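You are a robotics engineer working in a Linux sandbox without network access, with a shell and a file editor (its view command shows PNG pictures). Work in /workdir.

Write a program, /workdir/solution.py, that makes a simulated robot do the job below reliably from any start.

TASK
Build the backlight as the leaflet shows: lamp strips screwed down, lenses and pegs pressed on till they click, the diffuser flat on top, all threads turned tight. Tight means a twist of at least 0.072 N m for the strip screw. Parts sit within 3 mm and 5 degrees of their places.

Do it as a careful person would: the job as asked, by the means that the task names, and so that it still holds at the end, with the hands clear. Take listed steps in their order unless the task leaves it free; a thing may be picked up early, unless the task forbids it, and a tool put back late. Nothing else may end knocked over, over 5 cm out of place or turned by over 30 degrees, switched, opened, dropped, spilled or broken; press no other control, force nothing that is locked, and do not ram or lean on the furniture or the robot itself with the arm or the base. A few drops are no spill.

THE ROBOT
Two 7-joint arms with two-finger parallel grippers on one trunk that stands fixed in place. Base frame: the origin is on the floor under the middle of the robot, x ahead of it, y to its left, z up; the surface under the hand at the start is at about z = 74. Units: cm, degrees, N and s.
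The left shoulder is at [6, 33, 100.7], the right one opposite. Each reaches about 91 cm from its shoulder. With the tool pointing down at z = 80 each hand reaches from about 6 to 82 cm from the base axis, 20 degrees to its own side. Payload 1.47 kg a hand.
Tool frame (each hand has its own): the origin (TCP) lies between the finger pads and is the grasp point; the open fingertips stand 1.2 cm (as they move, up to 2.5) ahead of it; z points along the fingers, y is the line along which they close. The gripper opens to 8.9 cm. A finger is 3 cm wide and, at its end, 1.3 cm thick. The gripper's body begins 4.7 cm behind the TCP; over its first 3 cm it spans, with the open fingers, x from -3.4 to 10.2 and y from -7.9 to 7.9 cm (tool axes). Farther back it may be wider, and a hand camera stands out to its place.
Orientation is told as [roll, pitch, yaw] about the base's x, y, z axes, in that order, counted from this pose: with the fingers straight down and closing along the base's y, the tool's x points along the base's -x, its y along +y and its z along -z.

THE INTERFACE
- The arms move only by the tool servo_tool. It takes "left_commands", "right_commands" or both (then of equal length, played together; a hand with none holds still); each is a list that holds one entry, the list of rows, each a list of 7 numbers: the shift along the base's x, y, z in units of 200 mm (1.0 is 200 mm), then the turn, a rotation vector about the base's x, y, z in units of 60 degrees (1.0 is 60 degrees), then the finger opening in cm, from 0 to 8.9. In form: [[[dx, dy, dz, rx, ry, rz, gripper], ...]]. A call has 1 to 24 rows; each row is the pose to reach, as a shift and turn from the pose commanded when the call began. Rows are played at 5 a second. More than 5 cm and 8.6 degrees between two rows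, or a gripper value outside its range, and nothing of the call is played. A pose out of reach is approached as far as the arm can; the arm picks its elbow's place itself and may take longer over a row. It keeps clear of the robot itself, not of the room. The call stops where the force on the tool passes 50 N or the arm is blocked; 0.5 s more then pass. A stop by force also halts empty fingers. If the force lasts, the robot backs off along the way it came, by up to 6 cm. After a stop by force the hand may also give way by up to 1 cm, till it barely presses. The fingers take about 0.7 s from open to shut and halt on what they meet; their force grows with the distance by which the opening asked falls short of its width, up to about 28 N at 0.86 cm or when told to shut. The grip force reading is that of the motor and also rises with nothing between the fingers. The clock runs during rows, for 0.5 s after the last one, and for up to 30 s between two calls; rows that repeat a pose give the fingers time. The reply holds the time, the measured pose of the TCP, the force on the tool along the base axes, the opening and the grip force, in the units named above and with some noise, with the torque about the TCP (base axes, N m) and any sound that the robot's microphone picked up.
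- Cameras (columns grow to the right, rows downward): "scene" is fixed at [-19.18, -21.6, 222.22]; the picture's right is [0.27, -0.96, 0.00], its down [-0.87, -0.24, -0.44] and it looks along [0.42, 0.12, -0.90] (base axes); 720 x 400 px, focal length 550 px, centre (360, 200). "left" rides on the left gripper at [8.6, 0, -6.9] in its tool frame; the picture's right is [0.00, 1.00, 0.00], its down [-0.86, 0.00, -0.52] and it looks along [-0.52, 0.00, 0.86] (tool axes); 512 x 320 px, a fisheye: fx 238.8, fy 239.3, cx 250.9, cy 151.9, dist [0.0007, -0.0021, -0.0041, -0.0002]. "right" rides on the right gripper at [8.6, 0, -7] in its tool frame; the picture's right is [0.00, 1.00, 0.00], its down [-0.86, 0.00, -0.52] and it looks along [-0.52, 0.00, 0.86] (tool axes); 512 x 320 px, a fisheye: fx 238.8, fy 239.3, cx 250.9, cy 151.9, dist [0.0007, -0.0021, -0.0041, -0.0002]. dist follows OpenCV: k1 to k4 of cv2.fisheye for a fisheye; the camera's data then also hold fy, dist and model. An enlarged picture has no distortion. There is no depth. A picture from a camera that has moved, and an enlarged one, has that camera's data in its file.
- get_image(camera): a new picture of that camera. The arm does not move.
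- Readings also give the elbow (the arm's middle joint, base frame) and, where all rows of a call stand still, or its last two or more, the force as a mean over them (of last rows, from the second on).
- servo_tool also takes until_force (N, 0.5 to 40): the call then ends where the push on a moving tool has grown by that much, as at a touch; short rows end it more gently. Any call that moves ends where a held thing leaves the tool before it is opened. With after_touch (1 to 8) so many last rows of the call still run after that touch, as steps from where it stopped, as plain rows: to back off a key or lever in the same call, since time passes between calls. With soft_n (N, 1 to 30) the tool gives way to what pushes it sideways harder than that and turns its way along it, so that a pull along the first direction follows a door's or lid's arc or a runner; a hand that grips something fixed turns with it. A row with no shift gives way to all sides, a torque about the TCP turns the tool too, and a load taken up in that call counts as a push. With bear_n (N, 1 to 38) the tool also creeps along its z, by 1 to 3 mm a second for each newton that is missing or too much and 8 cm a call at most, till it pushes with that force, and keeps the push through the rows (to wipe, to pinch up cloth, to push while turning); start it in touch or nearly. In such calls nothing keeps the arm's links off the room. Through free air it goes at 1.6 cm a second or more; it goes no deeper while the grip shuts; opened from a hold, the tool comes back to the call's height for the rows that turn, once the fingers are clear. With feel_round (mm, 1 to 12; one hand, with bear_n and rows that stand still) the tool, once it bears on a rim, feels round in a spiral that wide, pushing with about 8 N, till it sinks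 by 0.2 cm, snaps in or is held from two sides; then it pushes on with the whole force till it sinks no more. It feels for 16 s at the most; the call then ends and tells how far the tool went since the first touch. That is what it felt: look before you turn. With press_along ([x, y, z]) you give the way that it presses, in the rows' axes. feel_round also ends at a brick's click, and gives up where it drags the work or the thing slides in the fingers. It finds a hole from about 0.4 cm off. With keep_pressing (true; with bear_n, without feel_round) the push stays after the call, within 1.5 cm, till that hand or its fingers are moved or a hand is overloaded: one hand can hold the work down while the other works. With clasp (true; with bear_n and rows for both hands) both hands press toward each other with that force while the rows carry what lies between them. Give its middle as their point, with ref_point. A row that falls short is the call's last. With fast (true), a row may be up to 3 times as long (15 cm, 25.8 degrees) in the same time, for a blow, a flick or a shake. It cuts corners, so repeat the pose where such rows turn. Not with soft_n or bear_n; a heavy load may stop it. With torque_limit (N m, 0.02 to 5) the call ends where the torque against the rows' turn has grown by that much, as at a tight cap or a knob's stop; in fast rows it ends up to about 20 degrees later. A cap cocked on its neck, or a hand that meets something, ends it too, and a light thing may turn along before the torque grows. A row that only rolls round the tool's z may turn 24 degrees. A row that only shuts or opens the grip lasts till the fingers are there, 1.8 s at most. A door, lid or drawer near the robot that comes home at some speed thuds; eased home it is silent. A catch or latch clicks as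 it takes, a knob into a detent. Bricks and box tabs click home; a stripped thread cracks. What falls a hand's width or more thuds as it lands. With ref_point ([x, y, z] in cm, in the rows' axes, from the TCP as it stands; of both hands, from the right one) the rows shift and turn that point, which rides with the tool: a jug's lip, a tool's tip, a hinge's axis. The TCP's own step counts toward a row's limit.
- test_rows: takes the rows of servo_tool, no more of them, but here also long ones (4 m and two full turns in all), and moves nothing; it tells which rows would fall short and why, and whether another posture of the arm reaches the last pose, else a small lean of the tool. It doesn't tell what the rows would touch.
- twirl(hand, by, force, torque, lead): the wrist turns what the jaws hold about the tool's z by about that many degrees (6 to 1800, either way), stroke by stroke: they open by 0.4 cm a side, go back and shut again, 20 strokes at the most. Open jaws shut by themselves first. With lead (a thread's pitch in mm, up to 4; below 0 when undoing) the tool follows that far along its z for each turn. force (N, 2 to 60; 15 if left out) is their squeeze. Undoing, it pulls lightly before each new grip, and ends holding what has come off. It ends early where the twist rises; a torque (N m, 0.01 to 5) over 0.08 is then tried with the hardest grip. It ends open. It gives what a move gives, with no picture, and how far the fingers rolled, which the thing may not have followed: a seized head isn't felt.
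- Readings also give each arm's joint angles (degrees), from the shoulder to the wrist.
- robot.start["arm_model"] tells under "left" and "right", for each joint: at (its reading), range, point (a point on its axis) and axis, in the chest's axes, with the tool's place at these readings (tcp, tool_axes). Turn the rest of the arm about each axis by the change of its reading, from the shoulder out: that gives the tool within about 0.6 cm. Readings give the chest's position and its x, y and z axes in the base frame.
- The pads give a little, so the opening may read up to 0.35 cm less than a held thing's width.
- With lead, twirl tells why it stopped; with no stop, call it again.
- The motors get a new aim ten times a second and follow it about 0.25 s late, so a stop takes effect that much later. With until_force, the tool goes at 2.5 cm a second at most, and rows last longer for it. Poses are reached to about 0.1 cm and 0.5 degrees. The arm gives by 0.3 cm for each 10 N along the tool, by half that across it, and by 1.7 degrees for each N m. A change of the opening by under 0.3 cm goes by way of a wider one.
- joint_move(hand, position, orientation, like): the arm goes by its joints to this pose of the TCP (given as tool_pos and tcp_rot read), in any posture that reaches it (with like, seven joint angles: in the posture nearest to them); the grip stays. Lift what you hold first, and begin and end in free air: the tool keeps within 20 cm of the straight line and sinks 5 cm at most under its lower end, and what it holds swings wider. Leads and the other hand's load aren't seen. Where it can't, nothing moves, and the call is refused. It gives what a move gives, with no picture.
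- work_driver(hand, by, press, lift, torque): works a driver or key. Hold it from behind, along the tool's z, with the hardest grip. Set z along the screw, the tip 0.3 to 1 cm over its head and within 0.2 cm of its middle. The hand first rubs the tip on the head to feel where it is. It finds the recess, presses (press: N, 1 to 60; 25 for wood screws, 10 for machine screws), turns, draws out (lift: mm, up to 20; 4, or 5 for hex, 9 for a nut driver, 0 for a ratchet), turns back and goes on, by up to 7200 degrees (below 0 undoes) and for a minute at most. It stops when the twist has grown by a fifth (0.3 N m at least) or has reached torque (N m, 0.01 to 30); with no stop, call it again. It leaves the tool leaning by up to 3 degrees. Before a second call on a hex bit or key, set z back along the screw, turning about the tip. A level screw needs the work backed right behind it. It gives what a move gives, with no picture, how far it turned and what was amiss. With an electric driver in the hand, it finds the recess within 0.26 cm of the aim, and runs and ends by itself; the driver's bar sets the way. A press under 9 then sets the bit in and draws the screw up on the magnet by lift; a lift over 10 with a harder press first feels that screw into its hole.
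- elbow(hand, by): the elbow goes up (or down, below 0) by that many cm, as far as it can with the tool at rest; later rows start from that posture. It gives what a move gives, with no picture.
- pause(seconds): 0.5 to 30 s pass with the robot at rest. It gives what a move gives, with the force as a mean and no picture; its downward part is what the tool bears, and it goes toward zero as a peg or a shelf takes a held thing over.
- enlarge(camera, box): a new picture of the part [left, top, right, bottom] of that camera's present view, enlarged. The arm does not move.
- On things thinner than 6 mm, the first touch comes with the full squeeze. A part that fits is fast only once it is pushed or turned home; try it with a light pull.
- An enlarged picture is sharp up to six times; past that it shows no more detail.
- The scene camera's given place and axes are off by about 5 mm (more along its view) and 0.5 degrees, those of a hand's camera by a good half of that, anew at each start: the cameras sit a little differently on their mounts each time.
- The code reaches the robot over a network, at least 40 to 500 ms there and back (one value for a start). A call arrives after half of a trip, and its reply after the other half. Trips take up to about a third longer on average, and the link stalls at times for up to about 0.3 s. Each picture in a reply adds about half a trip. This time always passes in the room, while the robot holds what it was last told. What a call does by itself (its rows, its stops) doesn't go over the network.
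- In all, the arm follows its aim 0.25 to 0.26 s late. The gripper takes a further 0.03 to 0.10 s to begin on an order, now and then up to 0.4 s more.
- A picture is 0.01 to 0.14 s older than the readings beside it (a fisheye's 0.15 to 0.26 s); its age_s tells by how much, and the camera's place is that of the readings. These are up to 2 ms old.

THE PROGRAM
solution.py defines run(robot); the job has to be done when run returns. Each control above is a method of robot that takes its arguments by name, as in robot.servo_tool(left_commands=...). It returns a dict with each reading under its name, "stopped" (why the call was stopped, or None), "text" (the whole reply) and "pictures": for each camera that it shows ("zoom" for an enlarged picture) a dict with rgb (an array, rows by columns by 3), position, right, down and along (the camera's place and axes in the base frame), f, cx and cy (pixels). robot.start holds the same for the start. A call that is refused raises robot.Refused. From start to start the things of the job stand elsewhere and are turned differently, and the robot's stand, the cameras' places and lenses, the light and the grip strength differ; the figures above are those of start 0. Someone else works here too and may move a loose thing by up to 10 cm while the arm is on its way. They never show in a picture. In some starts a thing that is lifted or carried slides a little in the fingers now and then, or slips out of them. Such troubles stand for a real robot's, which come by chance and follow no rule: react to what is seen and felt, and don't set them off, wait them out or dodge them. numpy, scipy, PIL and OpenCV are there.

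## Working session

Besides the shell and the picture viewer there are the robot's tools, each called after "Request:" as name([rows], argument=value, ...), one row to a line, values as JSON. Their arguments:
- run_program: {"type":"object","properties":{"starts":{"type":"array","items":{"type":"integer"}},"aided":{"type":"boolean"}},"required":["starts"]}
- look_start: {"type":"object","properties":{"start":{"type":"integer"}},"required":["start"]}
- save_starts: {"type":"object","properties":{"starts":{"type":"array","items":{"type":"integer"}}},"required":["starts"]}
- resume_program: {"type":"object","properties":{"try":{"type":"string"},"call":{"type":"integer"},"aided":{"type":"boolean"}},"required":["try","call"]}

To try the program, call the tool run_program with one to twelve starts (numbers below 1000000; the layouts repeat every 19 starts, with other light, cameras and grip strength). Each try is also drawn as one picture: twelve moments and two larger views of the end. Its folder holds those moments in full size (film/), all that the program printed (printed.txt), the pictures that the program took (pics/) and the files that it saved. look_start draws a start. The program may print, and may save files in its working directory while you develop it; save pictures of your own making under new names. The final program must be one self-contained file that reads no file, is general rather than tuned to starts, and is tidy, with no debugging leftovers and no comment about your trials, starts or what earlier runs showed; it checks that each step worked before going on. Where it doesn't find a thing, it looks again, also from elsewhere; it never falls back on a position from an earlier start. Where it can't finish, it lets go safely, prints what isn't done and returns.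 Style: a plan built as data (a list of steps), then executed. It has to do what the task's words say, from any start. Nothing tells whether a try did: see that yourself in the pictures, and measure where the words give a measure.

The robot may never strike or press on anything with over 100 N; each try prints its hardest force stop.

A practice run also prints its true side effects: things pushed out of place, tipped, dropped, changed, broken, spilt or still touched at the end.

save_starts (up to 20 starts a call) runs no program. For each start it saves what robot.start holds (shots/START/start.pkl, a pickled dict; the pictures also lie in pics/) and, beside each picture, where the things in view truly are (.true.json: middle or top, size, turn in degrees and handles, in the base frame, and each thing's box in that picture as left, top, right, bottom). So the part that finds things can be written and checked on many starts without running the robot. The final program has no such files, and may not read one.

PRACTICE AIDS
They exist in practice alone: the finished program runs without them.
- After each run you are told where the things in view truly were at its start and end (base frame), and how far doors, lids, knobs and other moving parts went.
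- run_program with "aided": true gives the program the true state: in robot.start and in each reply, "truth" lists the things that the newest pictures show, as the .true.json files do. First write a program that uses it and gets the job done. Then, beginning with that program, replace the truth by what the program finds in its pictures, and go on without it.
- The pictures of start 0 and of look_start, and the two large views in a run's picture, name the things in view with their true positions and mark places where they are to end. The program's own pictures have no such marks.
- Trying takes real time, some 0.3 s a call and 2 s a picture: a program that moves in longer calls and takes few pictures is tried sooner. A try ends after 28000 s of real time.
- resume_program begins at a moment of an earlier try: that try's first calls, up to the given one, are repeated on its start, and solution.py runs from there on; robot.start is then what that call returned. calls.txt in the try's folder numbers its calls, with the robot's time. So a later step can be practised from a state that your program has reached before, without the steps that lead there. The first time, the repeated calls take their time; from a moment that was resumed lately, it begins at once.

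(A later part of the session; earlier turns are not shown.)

```bash
cd /workdir; cat src/final/e_take.py src/final/g_run.py src/final/z_dev.py
```

```text
# ---------------------------------------------------------------- taking a small part

HOVER = 3.5  # how far the hand stands back to look at what it will take or where that goes
PLAY = 0.8  # by how much the fingers open wider than the thing between them
BAY = (-8.5, 0, 0)  # a free piece of the pan's floor that both hands reach
TUMBLE_LEAN = -70
STEM_WIDTH = 0.5
STEM_GAP = 0.45  # fingers come down round a stem this far from the body, then slide up to it


@dataclass
class Grasp:
    tool: Frame
    width: float
    lean: float
    purpose: str  # "fit", "move", "tumble" or "hand over"
    cost: float


def leaning(yaw, lean):
    """The axes of a tool whose back leans toward its camera, which is on the side toward `yaw`."""
    return turn(Z * yaw) @ turn(Y * lean) @ FLIP


def pinching(frame, yaw, lean, offset, bite):
    """The tool with the frame's origin `offset` from the pads' middle and `bite` behind their ends."""
    up = frame.axes[:, 2]
    side = unit(np.cross(up, heading(yaw)))
    axes = np.c_[np.cross(side, up), side, up] @ leaning(0, lean)
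    return Frame(frame.at, axes) @ Frame([-offset, 0, bite - tip_length(2)])


def back(tool, distance):
    return tool @ Frame(Z * -distance)


def fingertips(tool, width):
    """The four outer corners of the fingers' ends, open round a thing of this width."""
    half = (width + PLAY) / 2 + FINGER_THICKNESS
    return tool([[x, y, tip_length(2)] for x in (-FINGER_HALF_WIDTH, FINGER_HALF_WIDTH)
                 for y in (-half, half)])


def finger_skin(tool, width):
    """Points close round the ends and the narrow sides of the open fingers."""
    edge, inner, outer = FINGER_HALF_WIDTH + 0.15, width / 2 - 0.15, (width + PLAY) / 2 + 0.15
    ends = np.mgrid[-edge:edge:36j, inner:outer + FINGER_THICKNESS:15j, 0:0:1j].reshape(3, -1).T
    sides = np.mgrid[-edge:edge:2j, inner:outer + 1.3:9j, -5:-0.3:24j].reshape(3, -1).T
    finger = np.vstack([ends, sides]) + Z * tip_length(2)
    return tool(np.vstack([finger, finger * [1, -1, 1]]))


def is_lying_with_stem(part, frame):
    return part is not LENS and not is_standing(frame)


def grasps_of(part, frame, side):
    """The ways for that side's hand to take the part as it lies.

    Upright, it can be fitted at once unless the hand has to lean to get at it. The left hand takes
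    a lying peg or screw by its stem to hand it over; the right one tumbles whatever else is not
    upright. Either may also just move it to the bay.
    """
    top, level, width = bearing(frame.axes[:, 2]), Frame(frame.at), 2 * part.radius
    grasps = []

    def add(frame, yaws, holds, width, purpose, cost):
        grasps.extend(Grasp(pinching(frame, yaw, lean, offset, bite), width, lean, purpose,
                            cost + 0.3 * abs(offset) - lean / 100)
                      for yaw in yaws for lean, offset, bite in holds)

    bite = part.bite if is_standing(frame) else 0.32
    straight = [(0, offset, bite) for offset in np.linspace(-1.2, 1.2, 9)]
    by_corner = [(lean, -1.3, 0.3) for lean in (-25, -45)]
    yaws = range(0, 360, 10) if is_standing(frame) else (top, top + 180)
    if is_upright(frame):
        add(frame, yaws, straight, width, "fit", 0)
        add(frame, yaws, by_corner, width, "move", 0.5)
        return grasps
    add(level, yaws, straight + by_corner, width, "move", 1.5)
    if not is_standing(frame):
        middle = Frame(frame(Z * (part.h[0] + part.h[-1]) / 2))
        add(middle, (top + 90, top - 90), straight + by_corner, np.ptp(part.h), "move", 2.5)
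    if is_lying_with_stem(part, frame) and side == "left":
        offset = -(FINGER_HALF_WIDTH + STEM_GAP + part.half_body)
        add(level, [top + 180], [(0, offset, 0.32)], STEM_WIDTH, "hand over", -0.5)
    if not is_lying_with_stem(part, frame) and side == "right":
        add(level, yaws if is_standing(frame) else [top], [(0, -1.2, 0.35)], width, "tumble", -0.5)
    return grasps


class Picker(Bench):
    """Gets small parts into a hand, upright, wherever and however they lie."""

    def examine(self, arm, sighting):
        """Looks at the part from straight above, and notes how it lies."""
        part, at = sighting.shape, sighting.frame.at
        arm.peer(at, 24)
        view = arm.zoom(at, 9)
        found = identify(view, part, np.r_[at[:2], self.ground(at)])
        self.confirm(sighting, found if found and not self.is_taken(part, found.at) else None)
        return view

    def risk(self, arm, view, sighting, grasp):
        """Grows with the edges that show under the fingers, and with what else speaks against it."""
        part, frame, tool = sighting.shape, sighting.frame, grasp.tool
        skin = finger_skin(tool, grasp.width)
        height = skin[:, 2] - self.table
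        aside = ~part.covers(frame.local(skin * [1, 1, 0] + Z * frame.at[2]), 0.2)
        edges = np.sqrt(sample(view.tensor(2.0), view.project(skin))[:, 2])
        edges = np.clip(edges - 0.04, 0, 0.2) * np.interp(height, [0.85, 1, 2, 3.5], [1, 0.5, 0.25, 0])
        clutter = 30 * np.mean((edges * aside) ** 3) ** (1 / 3)

        on_wall = self.in_wall(skin).mean()
        along, across, _ = self.pan.local(frame.at)
        hand = tool([[x, y, -7] for x, y in ((11, -3), (11, 3), (-3.4, -8.6), (-3.4, 8.6),
                                             (3.4, -8.6), (3.4, 8.6))] + [[0, 0, -20]])
        near_leaflet = abs(along) < 26 and across > PAN_HALF[1]
        overhang = max(0, hand[:, 0].max() - frame.at[0] - 6.5) * near_leaflet

        tips = fingertips(tool, grasp.width)
        scrape = max(0, frame.at[2] - part.depth(frame) - tips[:, 2].min())
        tried = sum(0.7 * (grasp.lean == 0) + 4 * np.exp(-apart(tips[:, None], other).min(axis=1).mean())
                    for other in sighting.blocked)
        stretch = max(0, -arm.margin(hand[-1])) / 2 + abs(arm.pose_of(tool)[5] - arm.pose[5]) / 900
        return grasp.cost + clutter + 20 * np.sqrt(on_wall) + overhang + 5 * scrape + tried + stretch

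    def choose_grasp(self, arm, view, sighting):
        grasps = [grasp for grasp in grasps_of(sighting.shape, sighting.frame, arm.side)
                  if arm.can_face(grasp.tool)]
        grasps.sort(key=lambda grasp: self.risk(arm, view, sighting, grasp))
        refused = []
        for grasp in grasps:
            pose = arm.pose_of(grasp.tool)
            if all(abs(pose - other)[3:].sum() > 5 for other in refused):
                if arm.reaches(back(grasp.tool, HOVER), grasp.tool):
                    log("   grasp", grasp.purpose, "yaw", grasp.tool.yaw, "lean", grasp.lean, "offset", grasp.tool.local(sighting.frame.at)[0], "w", grasp.width, "risk", self.risk(arm, view, sighting, grasp), "refused", len(refused))  #D
                    return grasp
                refused.append(pose)
        raise Mishap("the hand cannot get at it")

    def reach_in(self, arm, tool):
        """From hovering to the grasp; tells by how much something kept the fingers from it."""
        if not arm.move(back(tool, 1.5), step=1.0, until_force=4):
            arm.settle(back(tool, 1.5), within=0.07)
            if not arm.move(tool, step=0.3, until_force=3):
                arm.settle(tool, within=0.07)
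        return arm.tool.local(tool.at)[2]

    def pick(self, arm, sighting):
        """Takes the part up, by another grasp if the fingers meet something; gives that grasp."""
        part, view = sighting.shape, self.examine(arm, sighting)
        for _ in range(6):
            seen, grasp = sighting.frame, self.choose_grasp(arm, view, sighting)
            arm.travel(back(grasp.tool, HOVER), self.clear_height, grasp.width + PLAY)
            views = [view, arm.zoom(seen.at, 6.5)]
            near = self.confirm(sighting, sight(views[1], part, seen, 3, 0.25))
            middle = crossing(views, [seen.at, near.at])
            check(apart(middle, seen.at) < 0.35, "it was moved while the hand came")
            frame = sighting.frame = fit_part(views, part, Frame(middle, seen.axes))
            note("hover", views, part, frame, seen)  #D
            if frame.axes[:, 2] @ seen.axes[:, 2] < np.cos(np.radians(7)):
                continue
            tool = grasp.tool.moved(frame.at - seen.at)
            tips = fingertips(tool, grasp.width)
            tool = tool.moved(Z * max(0, frame.at[2] - part.depth(frame) + 0.1 - tips[:, 2].min()))
            if self.reach_in(arm, tool) < 0.13:
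                self.forget(sighting)
                if grasp.purpose == "hand over":
                    arm.set_grip(STEM_WIDTH + 0.4)
                    arm.settle(tool @ Frame(X * -STEM_GAP), within=0.07)
                arm.grasp(part, frame, grasp.width)
                arm.lean = grasp.lean
                arm.lift()
                return grasp
            log("   blocked", arm.tool.local(tool.at), fingertips(arm.tool, grasp.width)[:, 2].min())  #D
            sighting.blocked.append(tips)
            arm.move(back(tool, HOVER), step=1.5)
        raise Mishap("the fingers met something beside it")

    def set_down(self, arm):
        """Puts the held part down in the bay; a lying one so that either hand can take it."""
        part, bay = arm.load, self.pan(BAY)

        def awkwardness(yaw):
            top = leaning(yaw, arm.lean) @ arm.held.axes[:, 2]
            if arm.lean == TUMBLE_LEAN:
                return abs(wrap(yaw - self.pan.yaw - 180))
            return abs(wrap(bearing(top) - 70)) if abs(top[2]) < 0.7 else abs(yaw - arm.outward(bay))

        axes = leaning(min(arm.outward(bay) + np.arange(-135, 136, 5), key=awkwardness), arm.lean)
        arm.carry(Frame(bay + Z * 3.5 - axes @ arm.held.at, axes), self.clear_height)
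        arm.shift(Z * -1.8, step=1.0, until_force=3) or arm.shift(Z * -2, step=0.12, until_force=2)
        self.sightings.append(Sighting(part, arm.tool @ arm.held, 1.0))
        arm.release(arm.opening + PLAY)
        arm.move(back(arm.tool, 4), step=1.5)

    def hand_over(self):
        """The left hand holds a part by its stem; the right one takes it by its body."""
        giver, taker, part = self.left, self.right, self.left.load
        axes = leaning(90, 45)
        giver.carry(Frame([40, 0, self.table + 13] - axes @ giver.held.at, axes), self.table + 13)
        frame = giver.tool @ giver.held
        tool = pinching(frame, -90, 0, 0, part.bite)
        self.active = None
        taker.travel(back(tool, 9), 0, 2 * part.radius + PLAY)
        taker.move(back(tool, HOVER), step=2)
        view = taker.zoom(frame.at, 6)
        near = sight(view, part, frame, 1.6, 0.25)
        check(near, "it has slid in the fingers")
        shift = tool.axes[:, 1] * ((near.at - frame.at) @ tool.axes[:, 1])
        check(self.reach_in(taker, tool.moved(shift)) < 0.2, "the hands met")
        taker.grasp(part, frame.moved(shift), 2 * part.radius)
        taker.lean = 0
        giver.release(STEM_WIDTH + 1.5)
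        giver.move(back(giver.tool, 8), step=2)
        return self.use(taker)

    def fetch(self, part, goal):
        """Gets one such part, upright, into a hand that reaches the goal; gives that arm."""
        for _ in range(6):
            sighting = self.next_sighting(part)
            frame = sighting.frame
            arm = (self.arm_for(frame.at, goal) if is_upright(frame)
                   else self.left if is_lying_with_stem(part, frame) else self.right)
            arm = self.use(arm if arm.margin(frame.at) > 0 else self.arm_for(frame.at))
            purpose = self.pick(arm, sighting).purpose
            if purpose == "hand over":
                return self.hand_over()
            if purpose == "fit" and (arm.margin(goal) > 0 or arm is self.arm_for(goal)):
                return arm
            if purpose == "tumble":
                arm.lean = TUMBLE_LEAN
            self.set_down(arm)
        raise Mishap("it would not stand upright")

# ---------------------------------------------------------------- the plan

ATTEMPTS = 8


def make_plan():
    """The leaflet's steps in their order: what is to be done, the step, and its arguments."""
    return [
        ("find the pan and set the cameras right", Job.get_ready, ()),
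        *[("lay a lamp strip on its pins", Job.lay_strip, (lane,)) for lane in LANES],
        *[(task, step, (lane,)) for lane in LANES
          for task, step in (("start a screw", Job.start_screw), ("turn it tight", Job.tighten))],
        *[("press a lens on", Job.press_on, (LENS, (x, lane))) for x in LEDS for lane in LANES],
        *[("press a peg in", Job.press_on, (PEG, (x, 0))) for x in PEG_HOLES],
        ("lay the diffuser on top", Job.lay_diffuser, ()),
        ("seat the diffuser between the guides", Job.seat_diffuser, ()),
    ]


def carry_out(job, task, step, arguments):
    for _ in range(ATTEMPTS):
        try:
            log("==", task, arguments[-1:])  #D
            step(job, *arguments)
            return True
        except Mishap as mishap:
            print(f"{task}: {mishap}")
            log("!! MISHAP", task, mishap)  #D
        try:
            job.recover()
        except Mishap as mishap:
            print(f"while recovering: {mishap}")
            log("!! RECOVER", mishap)  #D
    return False


def run(robot):
    robot = Recorder(robot)  #D
    job, plan = Job(robot), make_plan()
    plan = dev_plan(job, plan)  #D
    while plan and carry_out(job, *plan[0]):
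        plan.pop(0)
        job.trouble = None
        checkpoint(job, plan)  #D
    job.withdraw()
    for task, _, _ in plan:
        print("Not done:", task)

# ======== dev hooks
import pickle, time, os, traceback
T0=time.time(); OUT=open('out.txt','w',buffering=1); REC=None
def _r(x):
    if isinstance(x,(np.ndarray,float,np.floating)): return np.round(np.asarray(x,float),2).tolist()
    return x
def log(*a): print(*[_r(x) for x in a],file=OUT)
class Recorder:
    def __init__(s,robot):
        global REC; REC=s
        s.r=robot; s.start=robot.start; s.Refused=robot.Refused; s.n=0; s.t=0; s.truth={}; s.last=[]; s.f=open('pics.pkl','wb'); s.k=0
    def __getattr__(s,name):
        def call(**kw):
            s.n+=1
            r=getattr(s.r,name)(**kw); s.t=r.get('time',s.t)
            for k,p in r.get('pictures',{}).items():
                if name in('enlarge','get_image'):
                    s.k+=1; p['id']=s.k; p['truth']=r.get('truth') or []
                    q=dict(p); q['rgb']=cv2.imencode('.jpg',p['rgb'],[1,97])[1]; q['side']=kw['camera']; q['fix']=FIXES.get(kw['camera'],lambda:0)()
                    pickle.dump(q,s.f); s.f.flush()
                    for t in p['truth']: s.truth[t['name'],tuple(np.round(t['centre'],0))]=t
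            return r
        return call
FIXES={}
def name_of(shape): return getattr(shape,'name',None) or [k for k,v in globals().items() if v is shape][0]
TRUE={'lens':'lamp lens','peg':'support peg','screw':'strip screw','STRIP':'lamp strip','PAN':'backlight pan','PAN_MARKS':'backlight pan','DIFFUSER':'diffuser plate'}
def note(tag,views,shape,frame,expected=None):
    n=name_of(shape); ids=[v.picture.get('id') for v in views]
    if frame is None: return log('  ',tag,n,ids,'NONE')
    with open('fits.pkl','ab') as f: pickle.dump((tag,n,ids,frame.at,frame.axes),f)
    tt=[t for t in views[-1].picture.get('truth',[]) if t['name']==TRUE.get(n) and apart(t['centre'],frame.at)<3]
    t=min(tt,key=lambda t:apart(t['centre'],frame.at)) if tt else None
    sc=[round(float(shape.likeness(v,frame) if hasattr(shape,'likeness') else v.match(shape,frame)),2) for v in views]
    log('  ',tag,n,ids,sc,frame.at,'y%.1f t%.0f'%(frame.yaw,frame.tilt),*(['d',frame.at-expected.at] if expected else []),*(['TRUE',t['centre'][:2],t['foot_top_z'],t['yaw'],t['tilt']] if t else []))
def _say(s,o):
    extra=[l for l in s.reply['text'].split('\n') if not l.startswith(('left','right','chest','time')) and 'asked' not in l]
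    log('   >',s.side[0],o,s.pose,'F',np.array(s.reply[s.side+'_contact_force']),'w',s.opening,'STOP' if s.reply['stopped'] else '',*[e[:300] for e in extra])
Arm.say=_say
def report(job):
    for shape in SCREW,LENS,PEG:
        n=name_of(shape); T=[t for t in REC.truth.values() if t['name']==TRUE[n]]
        S=sorted((s for s in job.sightings if s.shape is shape),key=lambda s:-s.likeness)
        log('  seen',n,' '.join('%.2f%s%s'%(s.likeness,'L'*int(s.frame.tilt>40),'*' if any(apart(s.frame.at,t['centre'])<1.2 for t in T) else '(%.0f,%.0f)'%tuple(s.frame.at[:2])) for s in S[:job.wanted[shape]+6]))
        log('    true',[(*t['centre'][:2],t['foot_top_z'][0],t['tilt']) for t in T])
def state(job,plan):
    f=lambda F:(F.at.tolist(),F.axes.tolist())
    return dict(left=len(plan),table=float(job.table),pan=f(job.pan),fix=[a.fix.tolist() for a in job.arms],active=(job.active or job.left).side,
      fitted=[(name_of(s),list(map(float,p))) for s,p in job.fitted],sightings=[(name_of(s.shape),f(s.frame),float(s.likeness)) for s in job.sightings],surveys=job.surveys,grips=[float(a.grip) for a in job.arms])
def checkpoint(job,plan):
    log('-- done; call',REC.n,'t',REC.t,'rt',round(time.time()-T0))
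    with open('states.txt','a') as f: f.write(repr((REC.n,state(job,plan)))+'\n')
def dev_plan(job,plan):
    for a in job.arms: FIXES[a.side]=lambda a=a:a.fix.copy()
    if 'STATE' in globals():
        S=STATE; sh=lambda n:globals()[n.upper()]; F=lambda f:Frame(f[0],np.array(f[1]))
        job.table=S['table']; job.pan=F(S['pan']); job.active=getattr(job,S['active']); job.surveys=S['surveys']
        for a,x,g in zip(job.arms,S['fix'],S['grips']): a.fix=np.array(x); a.grip=g
        for n,p in S['fitted']: job.book(sh(n),p)
        job.sightings=[Sighting(sh(n),F(f),l) for n,f,l in S['sightings']]
        plan=plan[len(plan)-S['left']:]
    return dev_filter(job,plan) if 'dev_filter' in globals() else plan
def dev_tight(job,arm,hole): pass
_run=run
def run(robot):
    try: _run(robot)
    except Exception: log(traceback.format_exc()); print("CRASH")
```

```bash
cd /workdir; cat src/final/f_steps.py
```

```text
# ---------------------------------------------------------------- the steps

TIGHT = 0.09  # N m
EDGE = Frame([-DIFFUSER_HALF[0], -5.5, -DIFFUSER_THICKNESS])  # where the diffuser is held
HOOK_SLOPE, SLIDE_SLOPE = 31, 50  # of the finger as it goes under the plate, and as it slips out
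GRIP_SLOPE = 13  # of the plate as the hand shuts; on a steeper one it would creep off the pad
SET_SLOPE = 22  # of the plate as it is set down; this keeps the wrist high over the table


def under(plate, slope, opening, depth=2.5):
    """The tool whose lower pad is under the plate's near edge, dipping by `slope` against it."""
    pad = plate @ EDGE @ Frame(axes=turn(Y * slope) @ turn(Z * 35) @ np.c_[Y, Z, X])
    return pad @ Frame([0, opening / 2, depth - tip_length(opening)])


PINCHED = under(Frame(), 0, DIFFUSER_THICKNESS).inverse()  # the plate in the shut hand


def raised(plate, angle, pivot):
    """The plate with its near edge raised, turned about a line `pivot` beyond its middle."""
    return plate @ Frame(X * pivot, turn(Y * angle)) @ Frame(X * -pivot)


class Job(Picker):
    """The steps of the job. Each raises Mishap unless it has worked."""

    def get_ready(self):
        self.find_pan()
        self.feel_floor()
        for arm in self.active, self.other(self.active):
            self.calibrate(arm)

    def line_up(self, arm, hover, mark, place, size):
        """Hovers over the pan and corrects the pan's place by a mark; finds it anew if it is gone."""
        for _ in range(3):
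            self.use(arm).carry(hover(), self.clear_height)
            expected = Frame(self.pan(place()))
            found = sight(arm.zoom(expected.at, size), mark, expected, 1.6, 0.45)
            if found and apart(found.at, expected.at) < 0.7:
                self.pan = self.pan.moved(found.at - expected.at)
                return
            self.find_pan()
        raise Mishap("its place in the pan was not seen")

    # Strips

    def see_strip(self, goal):
        """Finds a loose strip, and tells from a closer look which end is which."""
        strip = self.locate(STRIP, spun(0, 360, 2), self.pan([-40, 3, 0]), 2.0)
        arm = self.use(self.arm_for(strip.at, goal.at))
        arm.peer(strip.at, 34)
        view = arm.zoom(strip.at, 31)
        strip = sight(view, STRIP, strip, 3, 0.5, spun(-2, 2.1, 0.5) + spun(178, 182.1, 0.5))
        check(strip, "it is not where it was seen")
        return view, with_slope([view], STRIP, strip)

    def hover_at_strip(self, view, strip, holds, goals):
        """Hovers at the best of these holds and looks again; gives the strip, the hold and the goal."""
        pegs = search(view, PEG, UPRIGHT, strip.at - Z * 0.5, 14, 0.06, 0.45)
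        pegs = [frame.at for _, frame in pegs if PEG.likeness(view, frame) > 0.45]

        def risk(way):
            arm, hold, goal = way
            tips = fingertips(strip @ hold, STRIP_WIDTH)
            tips = [*tips, tips[::2].mean(axis=0), tips[1::2].mean(axis=0)]
            room = min((apart(tips, peg).min() for peg in pegs), default=9)
            on_wall = self.in_wall(finger_skin(strip @ hold, STRIP_WIDTH)).mean()
            stretch = max(0, 3 - arm.margin(strip(hold.at), goal(hold.at)))
            return (max(0, 1.6 - room) + 5 * on_wall + stretch + 0.02 * abs(hold.at[0])
                    + 0.3 * (arm is not self.active))

        holds = [hold @ Frame(Z * tip_length(2), turn(Z * side) @ FLIP)
                 for hold in holds for side in (0, 180)]
        ways = [(arm, hold, goal) for arm in self.arms for hold in holds for goal in goals
                if arm.can_face(strip @ hold) and arm.can_face(goal @ hold)]
        check(ways, "the hand cannot turn the strip far enough")
        arm, hold, goal = min(ways, key=risk)
        self.use(arm).travel(back(strip @ hold, HOVER), self.clear_height, STRIP_WIDTH + PLAY)
        views = [view, arm.zoom(strip(hold.at * X), 14)]
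        near = sight(views[1], STRIP, strip, 2, 0.45)
        check(near, "it was moved while the hand came")
        strip = Frame(crossing(views, [strip.at, near.at]), strip.axes)
        strip = refine(views, STRIP, strip, (X, Y, Z), [strip.axes[:, 1], Z], (3.0, 1.2))
        note("strip", views, STRIP, strip)  #D
        return strip, hold, goal

    def prop_strip(self, view, strip):
        """A strip that lies flat is too thin to grip: its connector is, to lay it across the pan."""
        across = [self.pan @ Frame([-8, 0, PAN_RIM + STRIP_TOP], axes) for axes in spun(-90, 91, 180)]
        strip, hold, goal = self.hover_at_strip(view, strip, [CONNECTOR], across)
        arm = self.active
        check(self.reach_in(arm, strip @ hold) < 0.3, "the fingers met something beside the strip")
        arm.grasp(STRIP, strip, CONNECTOR_WIDTH)
        arm.lift()
        arm.carry((goal @ hold).moved(Z * 2), self.clear_height + 2)
        arm.shift(Z * -2, step=0.3, until_force=3)
        arm.release(STRIP_WIDTH + PLAY)
        arm.shift(Z * 4)
        self.trouble = goal.at

    def pick_strip(self, goal):
        holds = [Frame([along, 0, -0.35]) for along in (0, 1.5, -1.5, 3, -3)]
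        for _ in range(2):
            view, strip = self.see_strip(goal)
            strip, hold, _ = self.hover_at_strip(view, strip, holds, [goal])
            arm = self.active
            if self.reach_in(arm, (strip @ hold).moved(Z * -0.3)) < 0.2:
                arm.settle(strip @ hold)
                arm.grasp(STRIP, strip, STRIP_WIDTH)
                arm.lift()
                return arm
            arm.shift(Z * 4)
            self.prop_strip(view, strip)
        raise Mishap("the fingers met something beside the strip")

    def lay_strip(self, lane):
        place = Frame([0, lane, STRIP_TOP])
        arm = self.pick_strip(self.pan @ place)
        self.line_up(arm, lambda: (self.pan @ place @ arm.held.inverse()).moved(Z * (HOVER + 1)),
                     HOLE, lambda: [4.5 * np.sign(arm.held.axes[0, 0]), 0, 0], 16)
        expected = arm.tool @ arm.held
        view = arm.zoom(arm.tool([5, 0, arm.held.at[2]]), 12)
        held = sight(view, STRIP, expected, 5, 0.2)
        held = held and with_slope([view], STRIP, held)
        note("held strip", [view], STRIP, held, expected)  #D
        check(held and view.match(STRIP, held) > 0.45, "the strip has slid in the fingers")
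        arm.held = arm.tool.inverse() @ held
        tool = self.pan @ place @ arm.held.inverse()
        arm.move(tool.moved(Z * 1.1), step=1.5)
        arm.settle(tool.moved(Z * 1.1))
        arm.shift(Z * -1.3, step=0.2, until_force=3)
        log("   strip height", arm.tool.at - tool.at)  #D
        arm.release(STRIP_WIDTH + PLAY)
        arm.shift(Z * 4)
        view = self.find_pan()
        strip = sight(view, STRIP, self.pan @ place, 1.5, 0.5, spun(-1.5, 1.6, 0.5))
        check(strip, "the strip is not in its place")
        ends = [[x, 0, 0] for x in PINS]
        log("   strip ends", apart(strip(ends), (self.pan @ place)(ends)))  #D
        check(apart(strip(ends), (self.pan @ place)(ends)).max() < 0.17, "the strip is off its pins")
        self.book(STRIP, place.at)

    # Lenses, pegs and screws

    def bring_over(self, arm, place, yaw, aside=(0, 0, 0)):
        """Lowers the held part onto its place till it touches; gives the tool with the part home."""
        part = arm.load

        def home():
            tool = downward(self.pan([*place, part.seat_z]), yaw)
            return tool.moved(-tool.axes @ arm.held.at)

        self.line_up(arm, lambda: home().moved(Z * (HOVER + 0.3)), part.mark,
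                     lambda: [*place, part.mark_z], 5)
        expected = arm.tool @ arm.held
        view = arm.zoom(expected.at, 4.5)
        held = sight(view, part, expected, 1.6, 0.2)
        check(held, "it has slid in the fingers")
        note("held", [view], part, held, expected)  #D
        arm.held = arm.tool.inverse() @ held
        start = home().moved(Z * (part.mark_z - part.seat_z + part.foot + 0.3) + aside)
        arm.move(start, step=1.5, until_force=3)
        arm.settle(start, within=0.04)
        arm.clicked = False
        arm.shift(Z * (home().at[2] - start.at[2] - 0.3), step=0.15, until_force=3)
        log("   touch", arm.tool.at - home().at)  #D
        return home()

    def press_on(self, part, place):
        goal = self.pan([*place, 0])
        arm = self.fetch(part, goal)
        yaw = min(self.pan.yaw + np.array([0, 180]), key=lambda yaw: abs(wrap(yaw - arm.outward(goal))))
        home = self.bring_over(arm, place, yaw)
        for options in dict(bear_n=8), dict(bear_n=13), dict(bear_n=14, feel_round=3):
            if not arm.clicked:
                arm.servo([arm.pose] * 6, **options)
                log("   pressed", arm.tool.at - home.at)  #D
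        check(arm.clicked, "it did not click")
        self.book(part, [*place, part.seat_z])
        arm.release(2 * part.radius + PLAY)
        arm.shift(Z * 4)

    def start_screw(self, lane):
        """Turns the screw into its hole till a light pull shows that the thread has caught."""
        goal = self.pan([0, lane, 0])
        arm = self.fetch(SCREW, goal)
        for aside in 0 * X, 0 * X, *0.09 * heading(np.array([0, 120, 240])):
            self.bring_over(arm, (0, lane), arm.outward(goal) + 135, aside)
            axis = Frame(arm.tool(arm.held.at))
            arm.move(*[axis @ Frame(axes=axes) @ axis.inverse() @ arm.tool
                       for axes in spun(-20, -281, -20)], bear_n=4)
            if arm.shift(Z * 0.7, step=0.1, until_force=7):
                self.book(SCREW, [0, lane, SCREW.seat_z])
                return arm.release(2 * SCREW.radius + PLAY)
        raise Mishap("its thread does not catch")

    def tighten(self, lane):
        """Turns the screw by its head, stroke by stroke, till the twist ends two strokes early."""
        hole = self.pan([0, lane, STRIP_TOP])
        arm = self.use(self.arm_for(hole))
        first, last = arm.outward(hole) + np.array([1, -1]) * arm.WRIST_RANGE
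        start = downward(hole + Z * (tip_length(1) + 0.1), first)
        arm.travel(back(start, HOVER), 0, 2 * SCREW.radius + PLAY)
        check(self.reach_in(arm, start) < 0.15, "the fingers met the screw's head")
        stops = 0
        for _ in range(14):
            arm.set_grip(0)
            check(abs(arm.opening - 2 * SCREW.radius) < 0.15, "its head is not between the fingers")
            end = np.r_[hole[:2], arm.pose[2:5], last]
            stops = stops + 1 if arm.follow([end], swing=23, rest=0, torque_limit=TIGHT) else 0
            log("   stroke", first - arm.pose[5], arm.tool.at - hole, np.array(arm.reply[arm.side + "_moment"]))  #D
            arm.set_grip(2 * SCREW.radius + PLAY)
            if stops == 2:
                break
            arm.follow([np.r_[arm.pose[:5], first]], swing=23)
            arm.settle(start)
        check(stops == 2, "it does not get tight")
        dev_tight(self, arm, hole)  #D
        arm.shift(Z * 2.5)
        seated = Frame(hole + Z * SCREW.half_body)
        head = sight(arm.zoom(seated.at, 4), SCREW, seated, 1.2, 0.3)
        self.find_pan()
        check(head and apart(head.at, seated.at) < 0.2, "its head is not down on the strip")

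    # The diffuser

    def seat(self):
        """The diffuser's frame when it lies on the pan, with its near edge at the right."""
        return self.pan @ Frame(Z * (PAN_RIM + DIFFUSER_THICKNESS), turn(Z * 180))

    def swing_out(self):
        """Takes the right hand to where it changes between pointing down and lying flat."""
        self.right.travel(downward(self.right.shoulder + [29, -25, 0], -190), 0, OPEN)

    def pick_diffuser(self, plate):
        """Hooks a finger under the near edge, raises that a little, and shuts the hand on it."""
        arm = self.use(self.right)
        self.swing_out()
        before = under(plate @ Frame(X * -3.5), HOOK_SLOPE, OPEN)
        arm.move(before.moved(Z * 8))
        near = sight(arm.zoom(plate(X * -6), 30), DIFFUSER, plate, 3, 0.5)
        check(near and apart(near.at, plate.at) < 0.7, "it was moved while the hand came")
        hooked = under(plate.moved(Z * -0.3), HOOK_SLOPE, OPEN)
        check(not arm.move(before, hooked, step=1.5, until_force=6), "the finger met something under it")
        arm.move(*[under(raised(plate, angle, 13.5), slope - angle, OPEN)
                   for angle, slope in np.linspace((1, HOOK_SLOPE), (5, GRIP_SLOPE), 5)],
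                 step=1.2, swing=4, rest=0)
        reach = tip_length(0) - tip_length(OPEN)  # the fingers get longer as they shut
        arm.servo([arm.pose_of(back(arm.tool, reach * share)) for share in (0.6, 1)], [OPEN, 0])
        arm.grasp(DIFFUSER, arm.tool @ PINCHED, DIFFUSER_THICKNESS)
        return arm

    def see_held_diffuser(self):
        """The left camera tells how the plate has sagged and slid in the right hand."""
        arm = self.right
        view = self.left.zoom(self.pan([-1, 0, PAN_RIM]), 50)
        guesses = [raised(arm.tool @ arm.held, sag, -DIFFUSER_HALF[0]) for sag in (0, 4, 8)]
        fits = [sight(view, DIFFUSER, guess, 12, 0.2, spun(-16, 16.1, 2)) for guess in guesses]
        fits = [refine([view], DIFFUSER, fit, (X, Y, Z), (X, Y, Z)) for fit in fits if fit]
        plate = max(fits, key=lambda fit: view.match(DIFFUSER, fit), default=None)
        note("held plate", [view], DIFFUSER, plate, arm.tool @ arm.held)  #D
        check(plate and view.match(DIFFUSER, plate) > 0.5, "it is not seen in the hand")
        arm.held = arm.tool.inverse() @ plate
        return plate

    def lower_diffuser(self):
        """With the far edge on the pan: opens the hand, lowers the near edge and slips out."""
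        arm, seat = self.right, self.seat()
        plate, hinge = arm.tool @ PINCHED, seat @ Frame(X * DIFFUSER_HALF[0])
        grips = np.linspace(DIFFUSER_THICKNESS, OPEN, 14).tolist()
        arm.load, arm.grip = None, OPEN
        arm.servo([arm.pose_of(under(plate, 0, grip)) for grip in grips[1:] + [OPEN]], grips)
        fall = np.degrees(np.arcsin(seat.local((plate @ EDGE).at)[2] / (2 * DIFFUSER_HALF[0]))) - 5
        arm.move(*[under(hinge @ Frame(axes=turn(Y * -angle)) @ hinge.inverse() @ plate, slope, OPEN)
                   for angle, slope in np.linspace((0, 0), (fall, fall + SLIDE_SLOPE - plate.tilt), 9)],
                 step=1.2, swing=5)
        away = -seat.axes[:, 0]
        arm.shift(2.6 * away - Z, step=0.5, until_force=5)
        arm.shift(2 * away + Z, step=1)
        arm.shift(Z * 10)
        self.swing_out()
        arm.park()

    def lay_diffuser(self):
        plate = self.locate(DIFFUSER, spun(-45, 135, 2), self.pan([33, 2, 0]), 3.2)
        arm = self.pick_diffuser(plate)
        self.active = self.left
        self.find_pan()
        self.left.peer(self.pan([-8, 0, PAN_RIM]), 40)
        short = self.seat() @ Frame(X * -0.6)
        start = (arm.tool @ arm.held).moved(-2 * plate.axes[:, 0])
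        goal = raised(short, SET_SLOPE, DIFFUSER_HALF[0])
        swing = Rotation.from_matrix(goal.axes @ start.axes.T).as_rotvec(degrees=True)
        way = [start.moved(share * (goal.at - start.at) + Z * 8, share * swing)
               for share in np.linspace(0, 1, 10)]
        arm.move(*[frame @ arm.held.inverse() for frame in way], step=2, swing=4)
        for height in 2.0, 1.3:
            goal = raised(short, self.see_held_diffuser().tilt, DIFFUSER_HALF[0])
            arm.move(goal.moved(Z * height) @ arm.held.inverse(), step=1, swing=2)
        arm.settle(goal.moved(Z * 1.3) @ arm.held.inverse())
        arm.shift(Z * -1.6, step=0.3)
        arm.shift(short.axes[:, 0] * 0.7, step=0.1, until_force=2)
        self.lower_diffuser()

    def nudge_diffuser(self, plate, last):
        """Pushes the plate's edge in where it sticks out most, but not where it was pushed last."""
        seat, (length, width) = self.seat(), DIFFUSER_HALF
        spots = [seat @ Frame(axes=turn(Z * side)) @ Frame([out, share * (half - 5), 0])
                 for side, out, half in zip(range(0, 360, 90), (length, width) * 2, (width, length) * 2)
                 for share in (-1, 0, 1)]

        def excess(spot):
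            return spot.local(plate(seat.local(spot.at)))[0]

        spot = max((spot for spot in spots if self.arm_for(spot.at).margin(spot.at) > 0),
                   key=lambda spot: excess(spot) * (0.5 if apart(spot.at, last) < 1 else 1))
        arm = self.use(self.arm_for(spot.at))
        outside = excess(spot) + 0.8
        tool = downward(spot([outside + FINGER_HALF_WIDTH, 0, tip_length(0) - 0.05]),
                        wrap(2 * spot.yaw, 2 * arm.outward(spot.at)) / 2)
        arm.travel(back(tool, HOVER), self.clear_height, 0)
        if self.reach_in(arm, tool) < 0.3:
            arm.shift(spot.axes[:, 0] * -(outside + 0.25), step=0.15, until_force=5)
            arm.shift(spot.axes[:, 0] * 0.5)
        arm.shift(Z * 4)
        log("   nudged", seat.local(spot.at), excess(spot))  #D
        return spot.at

    def seat_diffuser(self):
        """Looks and feels whether the plate lies flat between the guides; nudges it till it does."""
        seat = self.seat()
        last = seat.at
        for _ in range(10):
            view = self.look_down(seat.at, 36).zoom(seat.at, 46)
            plate = sight(view, DIFFUSER, seat, 12, 0.5, spun(-16, 16.1, 1))
            check(plate, "it is not on the pan")
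            if apart(plate.at, seat.at) < 0.3:
                arm = self.use(self.arm_for(seat.at))
                tool = downward(seat.at + Z * tip_length(0), arm.outward(seat.at))
                arm.travel(back(tool, 2), self.clear_height, 0)
                arm.shift(Z * -2.5, step=0.15, until_force=2)
                height = arm.tool.at[2] - tool.at[2]
                log("   seat", seat.local(plate.at), plate.yaw - seat.yaw, height)  #D
                arm.shift(Z * 5)
                if abs(height) < 0.17:
                    return
            last = self.nudge_diffuser(plate, last)
        raise Mishap("it does not drop between the guides")

    def book(self, shape, place):
        self.fitted.append((shape, place))
        self.wanted[shape] -= 1

    def let_go(self):
        """Takes the hands up and puts down what they still hold."""
        for arm in self.right, self.left:
            if arm is self.active or self.active is None:
                with suppress(Mishap):
                    arm.move(back(arm.tool, 3), step=1.5, until_force=15)
        for arm in self.arms:
            if arm.load is STRIP:
                self.use(arm).carry(self.pan @ arm.held.inverse().moved(Z * 4), self.clear_height)
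                arm.shift(Z * -4, step=0.2, until_force=2)
                arm.release(STRIP_WIDTH + PLAY)
                arm.shift(Z * 4)
            elif arm.load:
                self.set_down(self.use(arm))

    def recover(self):
        """After a mishap: hands free, and a fresh look round where it happened."""
        self.trouble = (self.active or self.left).tool.at
        self.let_go()
        if not self.wanted[STRIP] and any(self.wanted.values()):
            self.scan(self.trouble, ANY_POSTURE)

    def withdraw(self):
        with suppress(Mishap):
            self.let_go()
        for arm in self.arms:
            with suppress(Mishap):
                arm.park()
```

```bash
cd /workdir; cat build.sh resume.sh lg.sh; cat src/sel.py src/t3.py; cat show.py; ls runs | tail -20; ls runs/026_start7; W=220 ./lg.sh runs/026_start7 1 200
```

```text
#!/bin/bash
# build.sh dev [extra.py ...] | build.sh final
cd /workdir/src/final
if [ "$1" = final ]; then cat [a-g]_*.py | grep -v '#D$' > /workdir/solution.py
else shift; cat [a-g]_*.py z_dev.py > /workdir/solution.py; for f in "$@"; do cat /workdir/$f >> /workdir/solution.py; done; fi
cd /workdir && python3 -m py_compile solution.py && python3 -m pyflakes solution.py 2>/dev/null | head; wc -l solution.py
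#!/bin/bash
# resume.sh RUNDIR call [extra.py]: build with the state at that call
cd /workdir; python3 - <<P
for l in open('runs/$1/states.txt'):
    n,S=eval(l)
    if n==$2: open('tmp/state.py','w').write('STATE='+repr(S)+'\n'); print('ok')
P
./build.sh dev tmp/state.py $3
#!/bin/bash
# lg.sh RUN from to
sed -n "${2:-1},${3:-9999}p" /workdir/runs/$1/out.txt | sed -e 's/, /,/g' -e "s/'until_force'/uf/; s/'torque_limit'/tq/; s/'bear_n'/bn/; s/^   //; s/\.0\b//g" | cut -c1-${W:-190}

STARTS={3: [48.23, 20.4, 99.15], 8: [45.71, 20.99, 104.65], 5: [45.07, 10.56, 101.68], 17: [38.28, 8.23, 107.99], 9: [38.6, 25.53, 109.07], 2: [43.0, 17.11, 100.76], 11: [43.16, 16.72, 101.27], 13: [36.3, 14.69, 109.09], 6: [46.37, 22.94, 99.85], 14: [51.6, 9.14, 101.59], 7: [43.8, 14.94, 105.35], 0: [47.43, 46.19, 108.36], 10: [46.56, 26.21, 99.36], 18: [40.28, 22.79, 104.77], 15: [58.31, 32.33, 101.22], 12: [40.53, 22.35, 106.21], 16: [42.48, 18.36, 104.37], 4: [46.36, 33.07, 105.83], 1: [47.23, 43.34, 100.68]}
def which(job):
    p=np.array(job.robot.start['left_tool_pos']); return min(STARTS,key=lambda k:np.linalg.norm(p-STARTS[k]))
def only(job,plan,words):
    keep=[s for s in plan if s[1] is Job.get_ready or any(w in s[0] for w in words)]
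    return keep
ATTEMPTS=3
def truth_of(arm,word,at):
    T=[t for t in arm.zoom(at,5).picture['truth'] if word in t['name']]
    return [(t['centre'],t['yaw'],t['tilt'],t['foot_top_z']) for t in T if apart(t['centre'],at)<3]
def dev_tight(job,arm,hole):
    log('TIGHT',truth_of(arm,'screw',hole))
    first=arm.outward(hole)+60
    arm.follow([np.r_[arm.pose[:5],first]],swing=23); arm.settle(downward(hole+Z*(tip_length(1)+0.1),first))
    arm.set_grip(0); M=[]
    for k in range(8):
        arm.follow([np.r_[hole[:2],arm.pose[2:5],first-(0,3,6,10,15,30,60,90)[k]]],rest=3)
        M.append(arm.reply[arm.side+'_moment'][2])
    log('TIGHT M',M,'grip',arm.reply[arm.side+'_grip_force'],np.array(arm.reply[arm.side+'_contact_force']))
    arm.set_grip(1.7); log('TIGHT',truth_of(arm,'screw',hole))
    if job.wanted[SCREW]==0:
        r=arm.robot.twirl(hand=arm.side,by=60,force=28,torque=0.12,lead=0.8); arm.read(r); log('TIGHT',r['text'][:400].replace('\n','|'))
        log('TIGHT',truth_of(arm,'screw',hole))
def shove(job,dx,dy,yaw):
    seat=job.seat; job.seat=lambda: seat()@Frame([dx,dy,0],turn(Z*yaw))
    try: job.lay_diffuser()
    finally: job.seat=seat
def upset(job,part,lean):
    s=job.next_sighting(part); arm=job.use(job.right if job.right.margin(s.frame.at)>0 else job.left); job.pick(arm,s)
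    at=job.pan([6,0,0]); ax=leaning(arm.outward(at),lean)
    arm.carry(Frame(at+Z*3-ax@arm.held.at,ax),job.clear_height); arm.release(5); arm.move(back(arm.tool,4))
    job.trouble=at; job.recover()
def dev_filter(job,plan):
    k=which(job); log('START',k)
    if k in (7,8):
        job.wanted[LENS]=job.wanted[PEG]=0
        return plan[:7]
    if k in (0,12):
        job.wanted[SCREW]=job.wanted[PEG]=0
        return plan[:3]+[('upset',upset,(LENS,-80))]+plan[7:9]+[('upset',upset,(LENS,-50))]+plan[9:15]
    job.wanted[STRIP]=job.wanted[SCREW]=job.wanted[LENS]=0
    return plan[:1]+[('shove',shove,{9:(0,0.8,0),13:(-1.5,-1,4)}[k]),plan[-1]]
def putdown(job):
    arm=job.pick_strip(job.pan@Frame([0,4.5,STRIP_TOP])); job.trouble=job.pan.at; job.let_go()
_f=dev_filter
def dev_filter(job,plan):
    p=_f(job,plan)
    if which(job) in (8,12): p.insert(1,('putdown',putdown,()))
    return p
# show.py RUN cols size ids... : pictures with the fits drawn
from dv import *
P=Pics(sys.argv[1]); ims=[]
ids=[]
for a in sys.argv[4:]: ids+=list(range(int(a.split('-')[0]),int(a.split('-')[1])+1)) if '-' in a else [int(a)]
for i in ids:
    v=P[i]; im=bgr(v); tag=''
    F=[f for f in P.fits if i in f[2]]
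    if F and not os.environ.get('RAW'):
        f=[f for f in F if f[2][-1]==i] or F
        f=f[-1]; draw(v,shape_of(f[1]),Frame(f[3],f[4]),im); tag=f[0]
    cv2.putText(im,f'{i} {tag}',(4,22),0,.8,(0,255,255),2); ims.append(im)
mont(ims,'tmp/a.png',int(sys.argv[2]),int(sys.argv[3]))
022_start1
022_start10
022_start2
023_start1
023_start14
023_start2
023_start6
024_start0
024_start12
024_start13
024_start7
024_start8
024_start9
025_start8
026_start0
026_start12
026_start13
026_start7
026_start8
026_start9
calls.txt
film
film.png
fits.pkl
out.txt
pics
pics.pkl
printed.txt
solution.py
states.txtsed: can't read /workdir/runs/runs/026_start7/out.txt: No such file or directory
```

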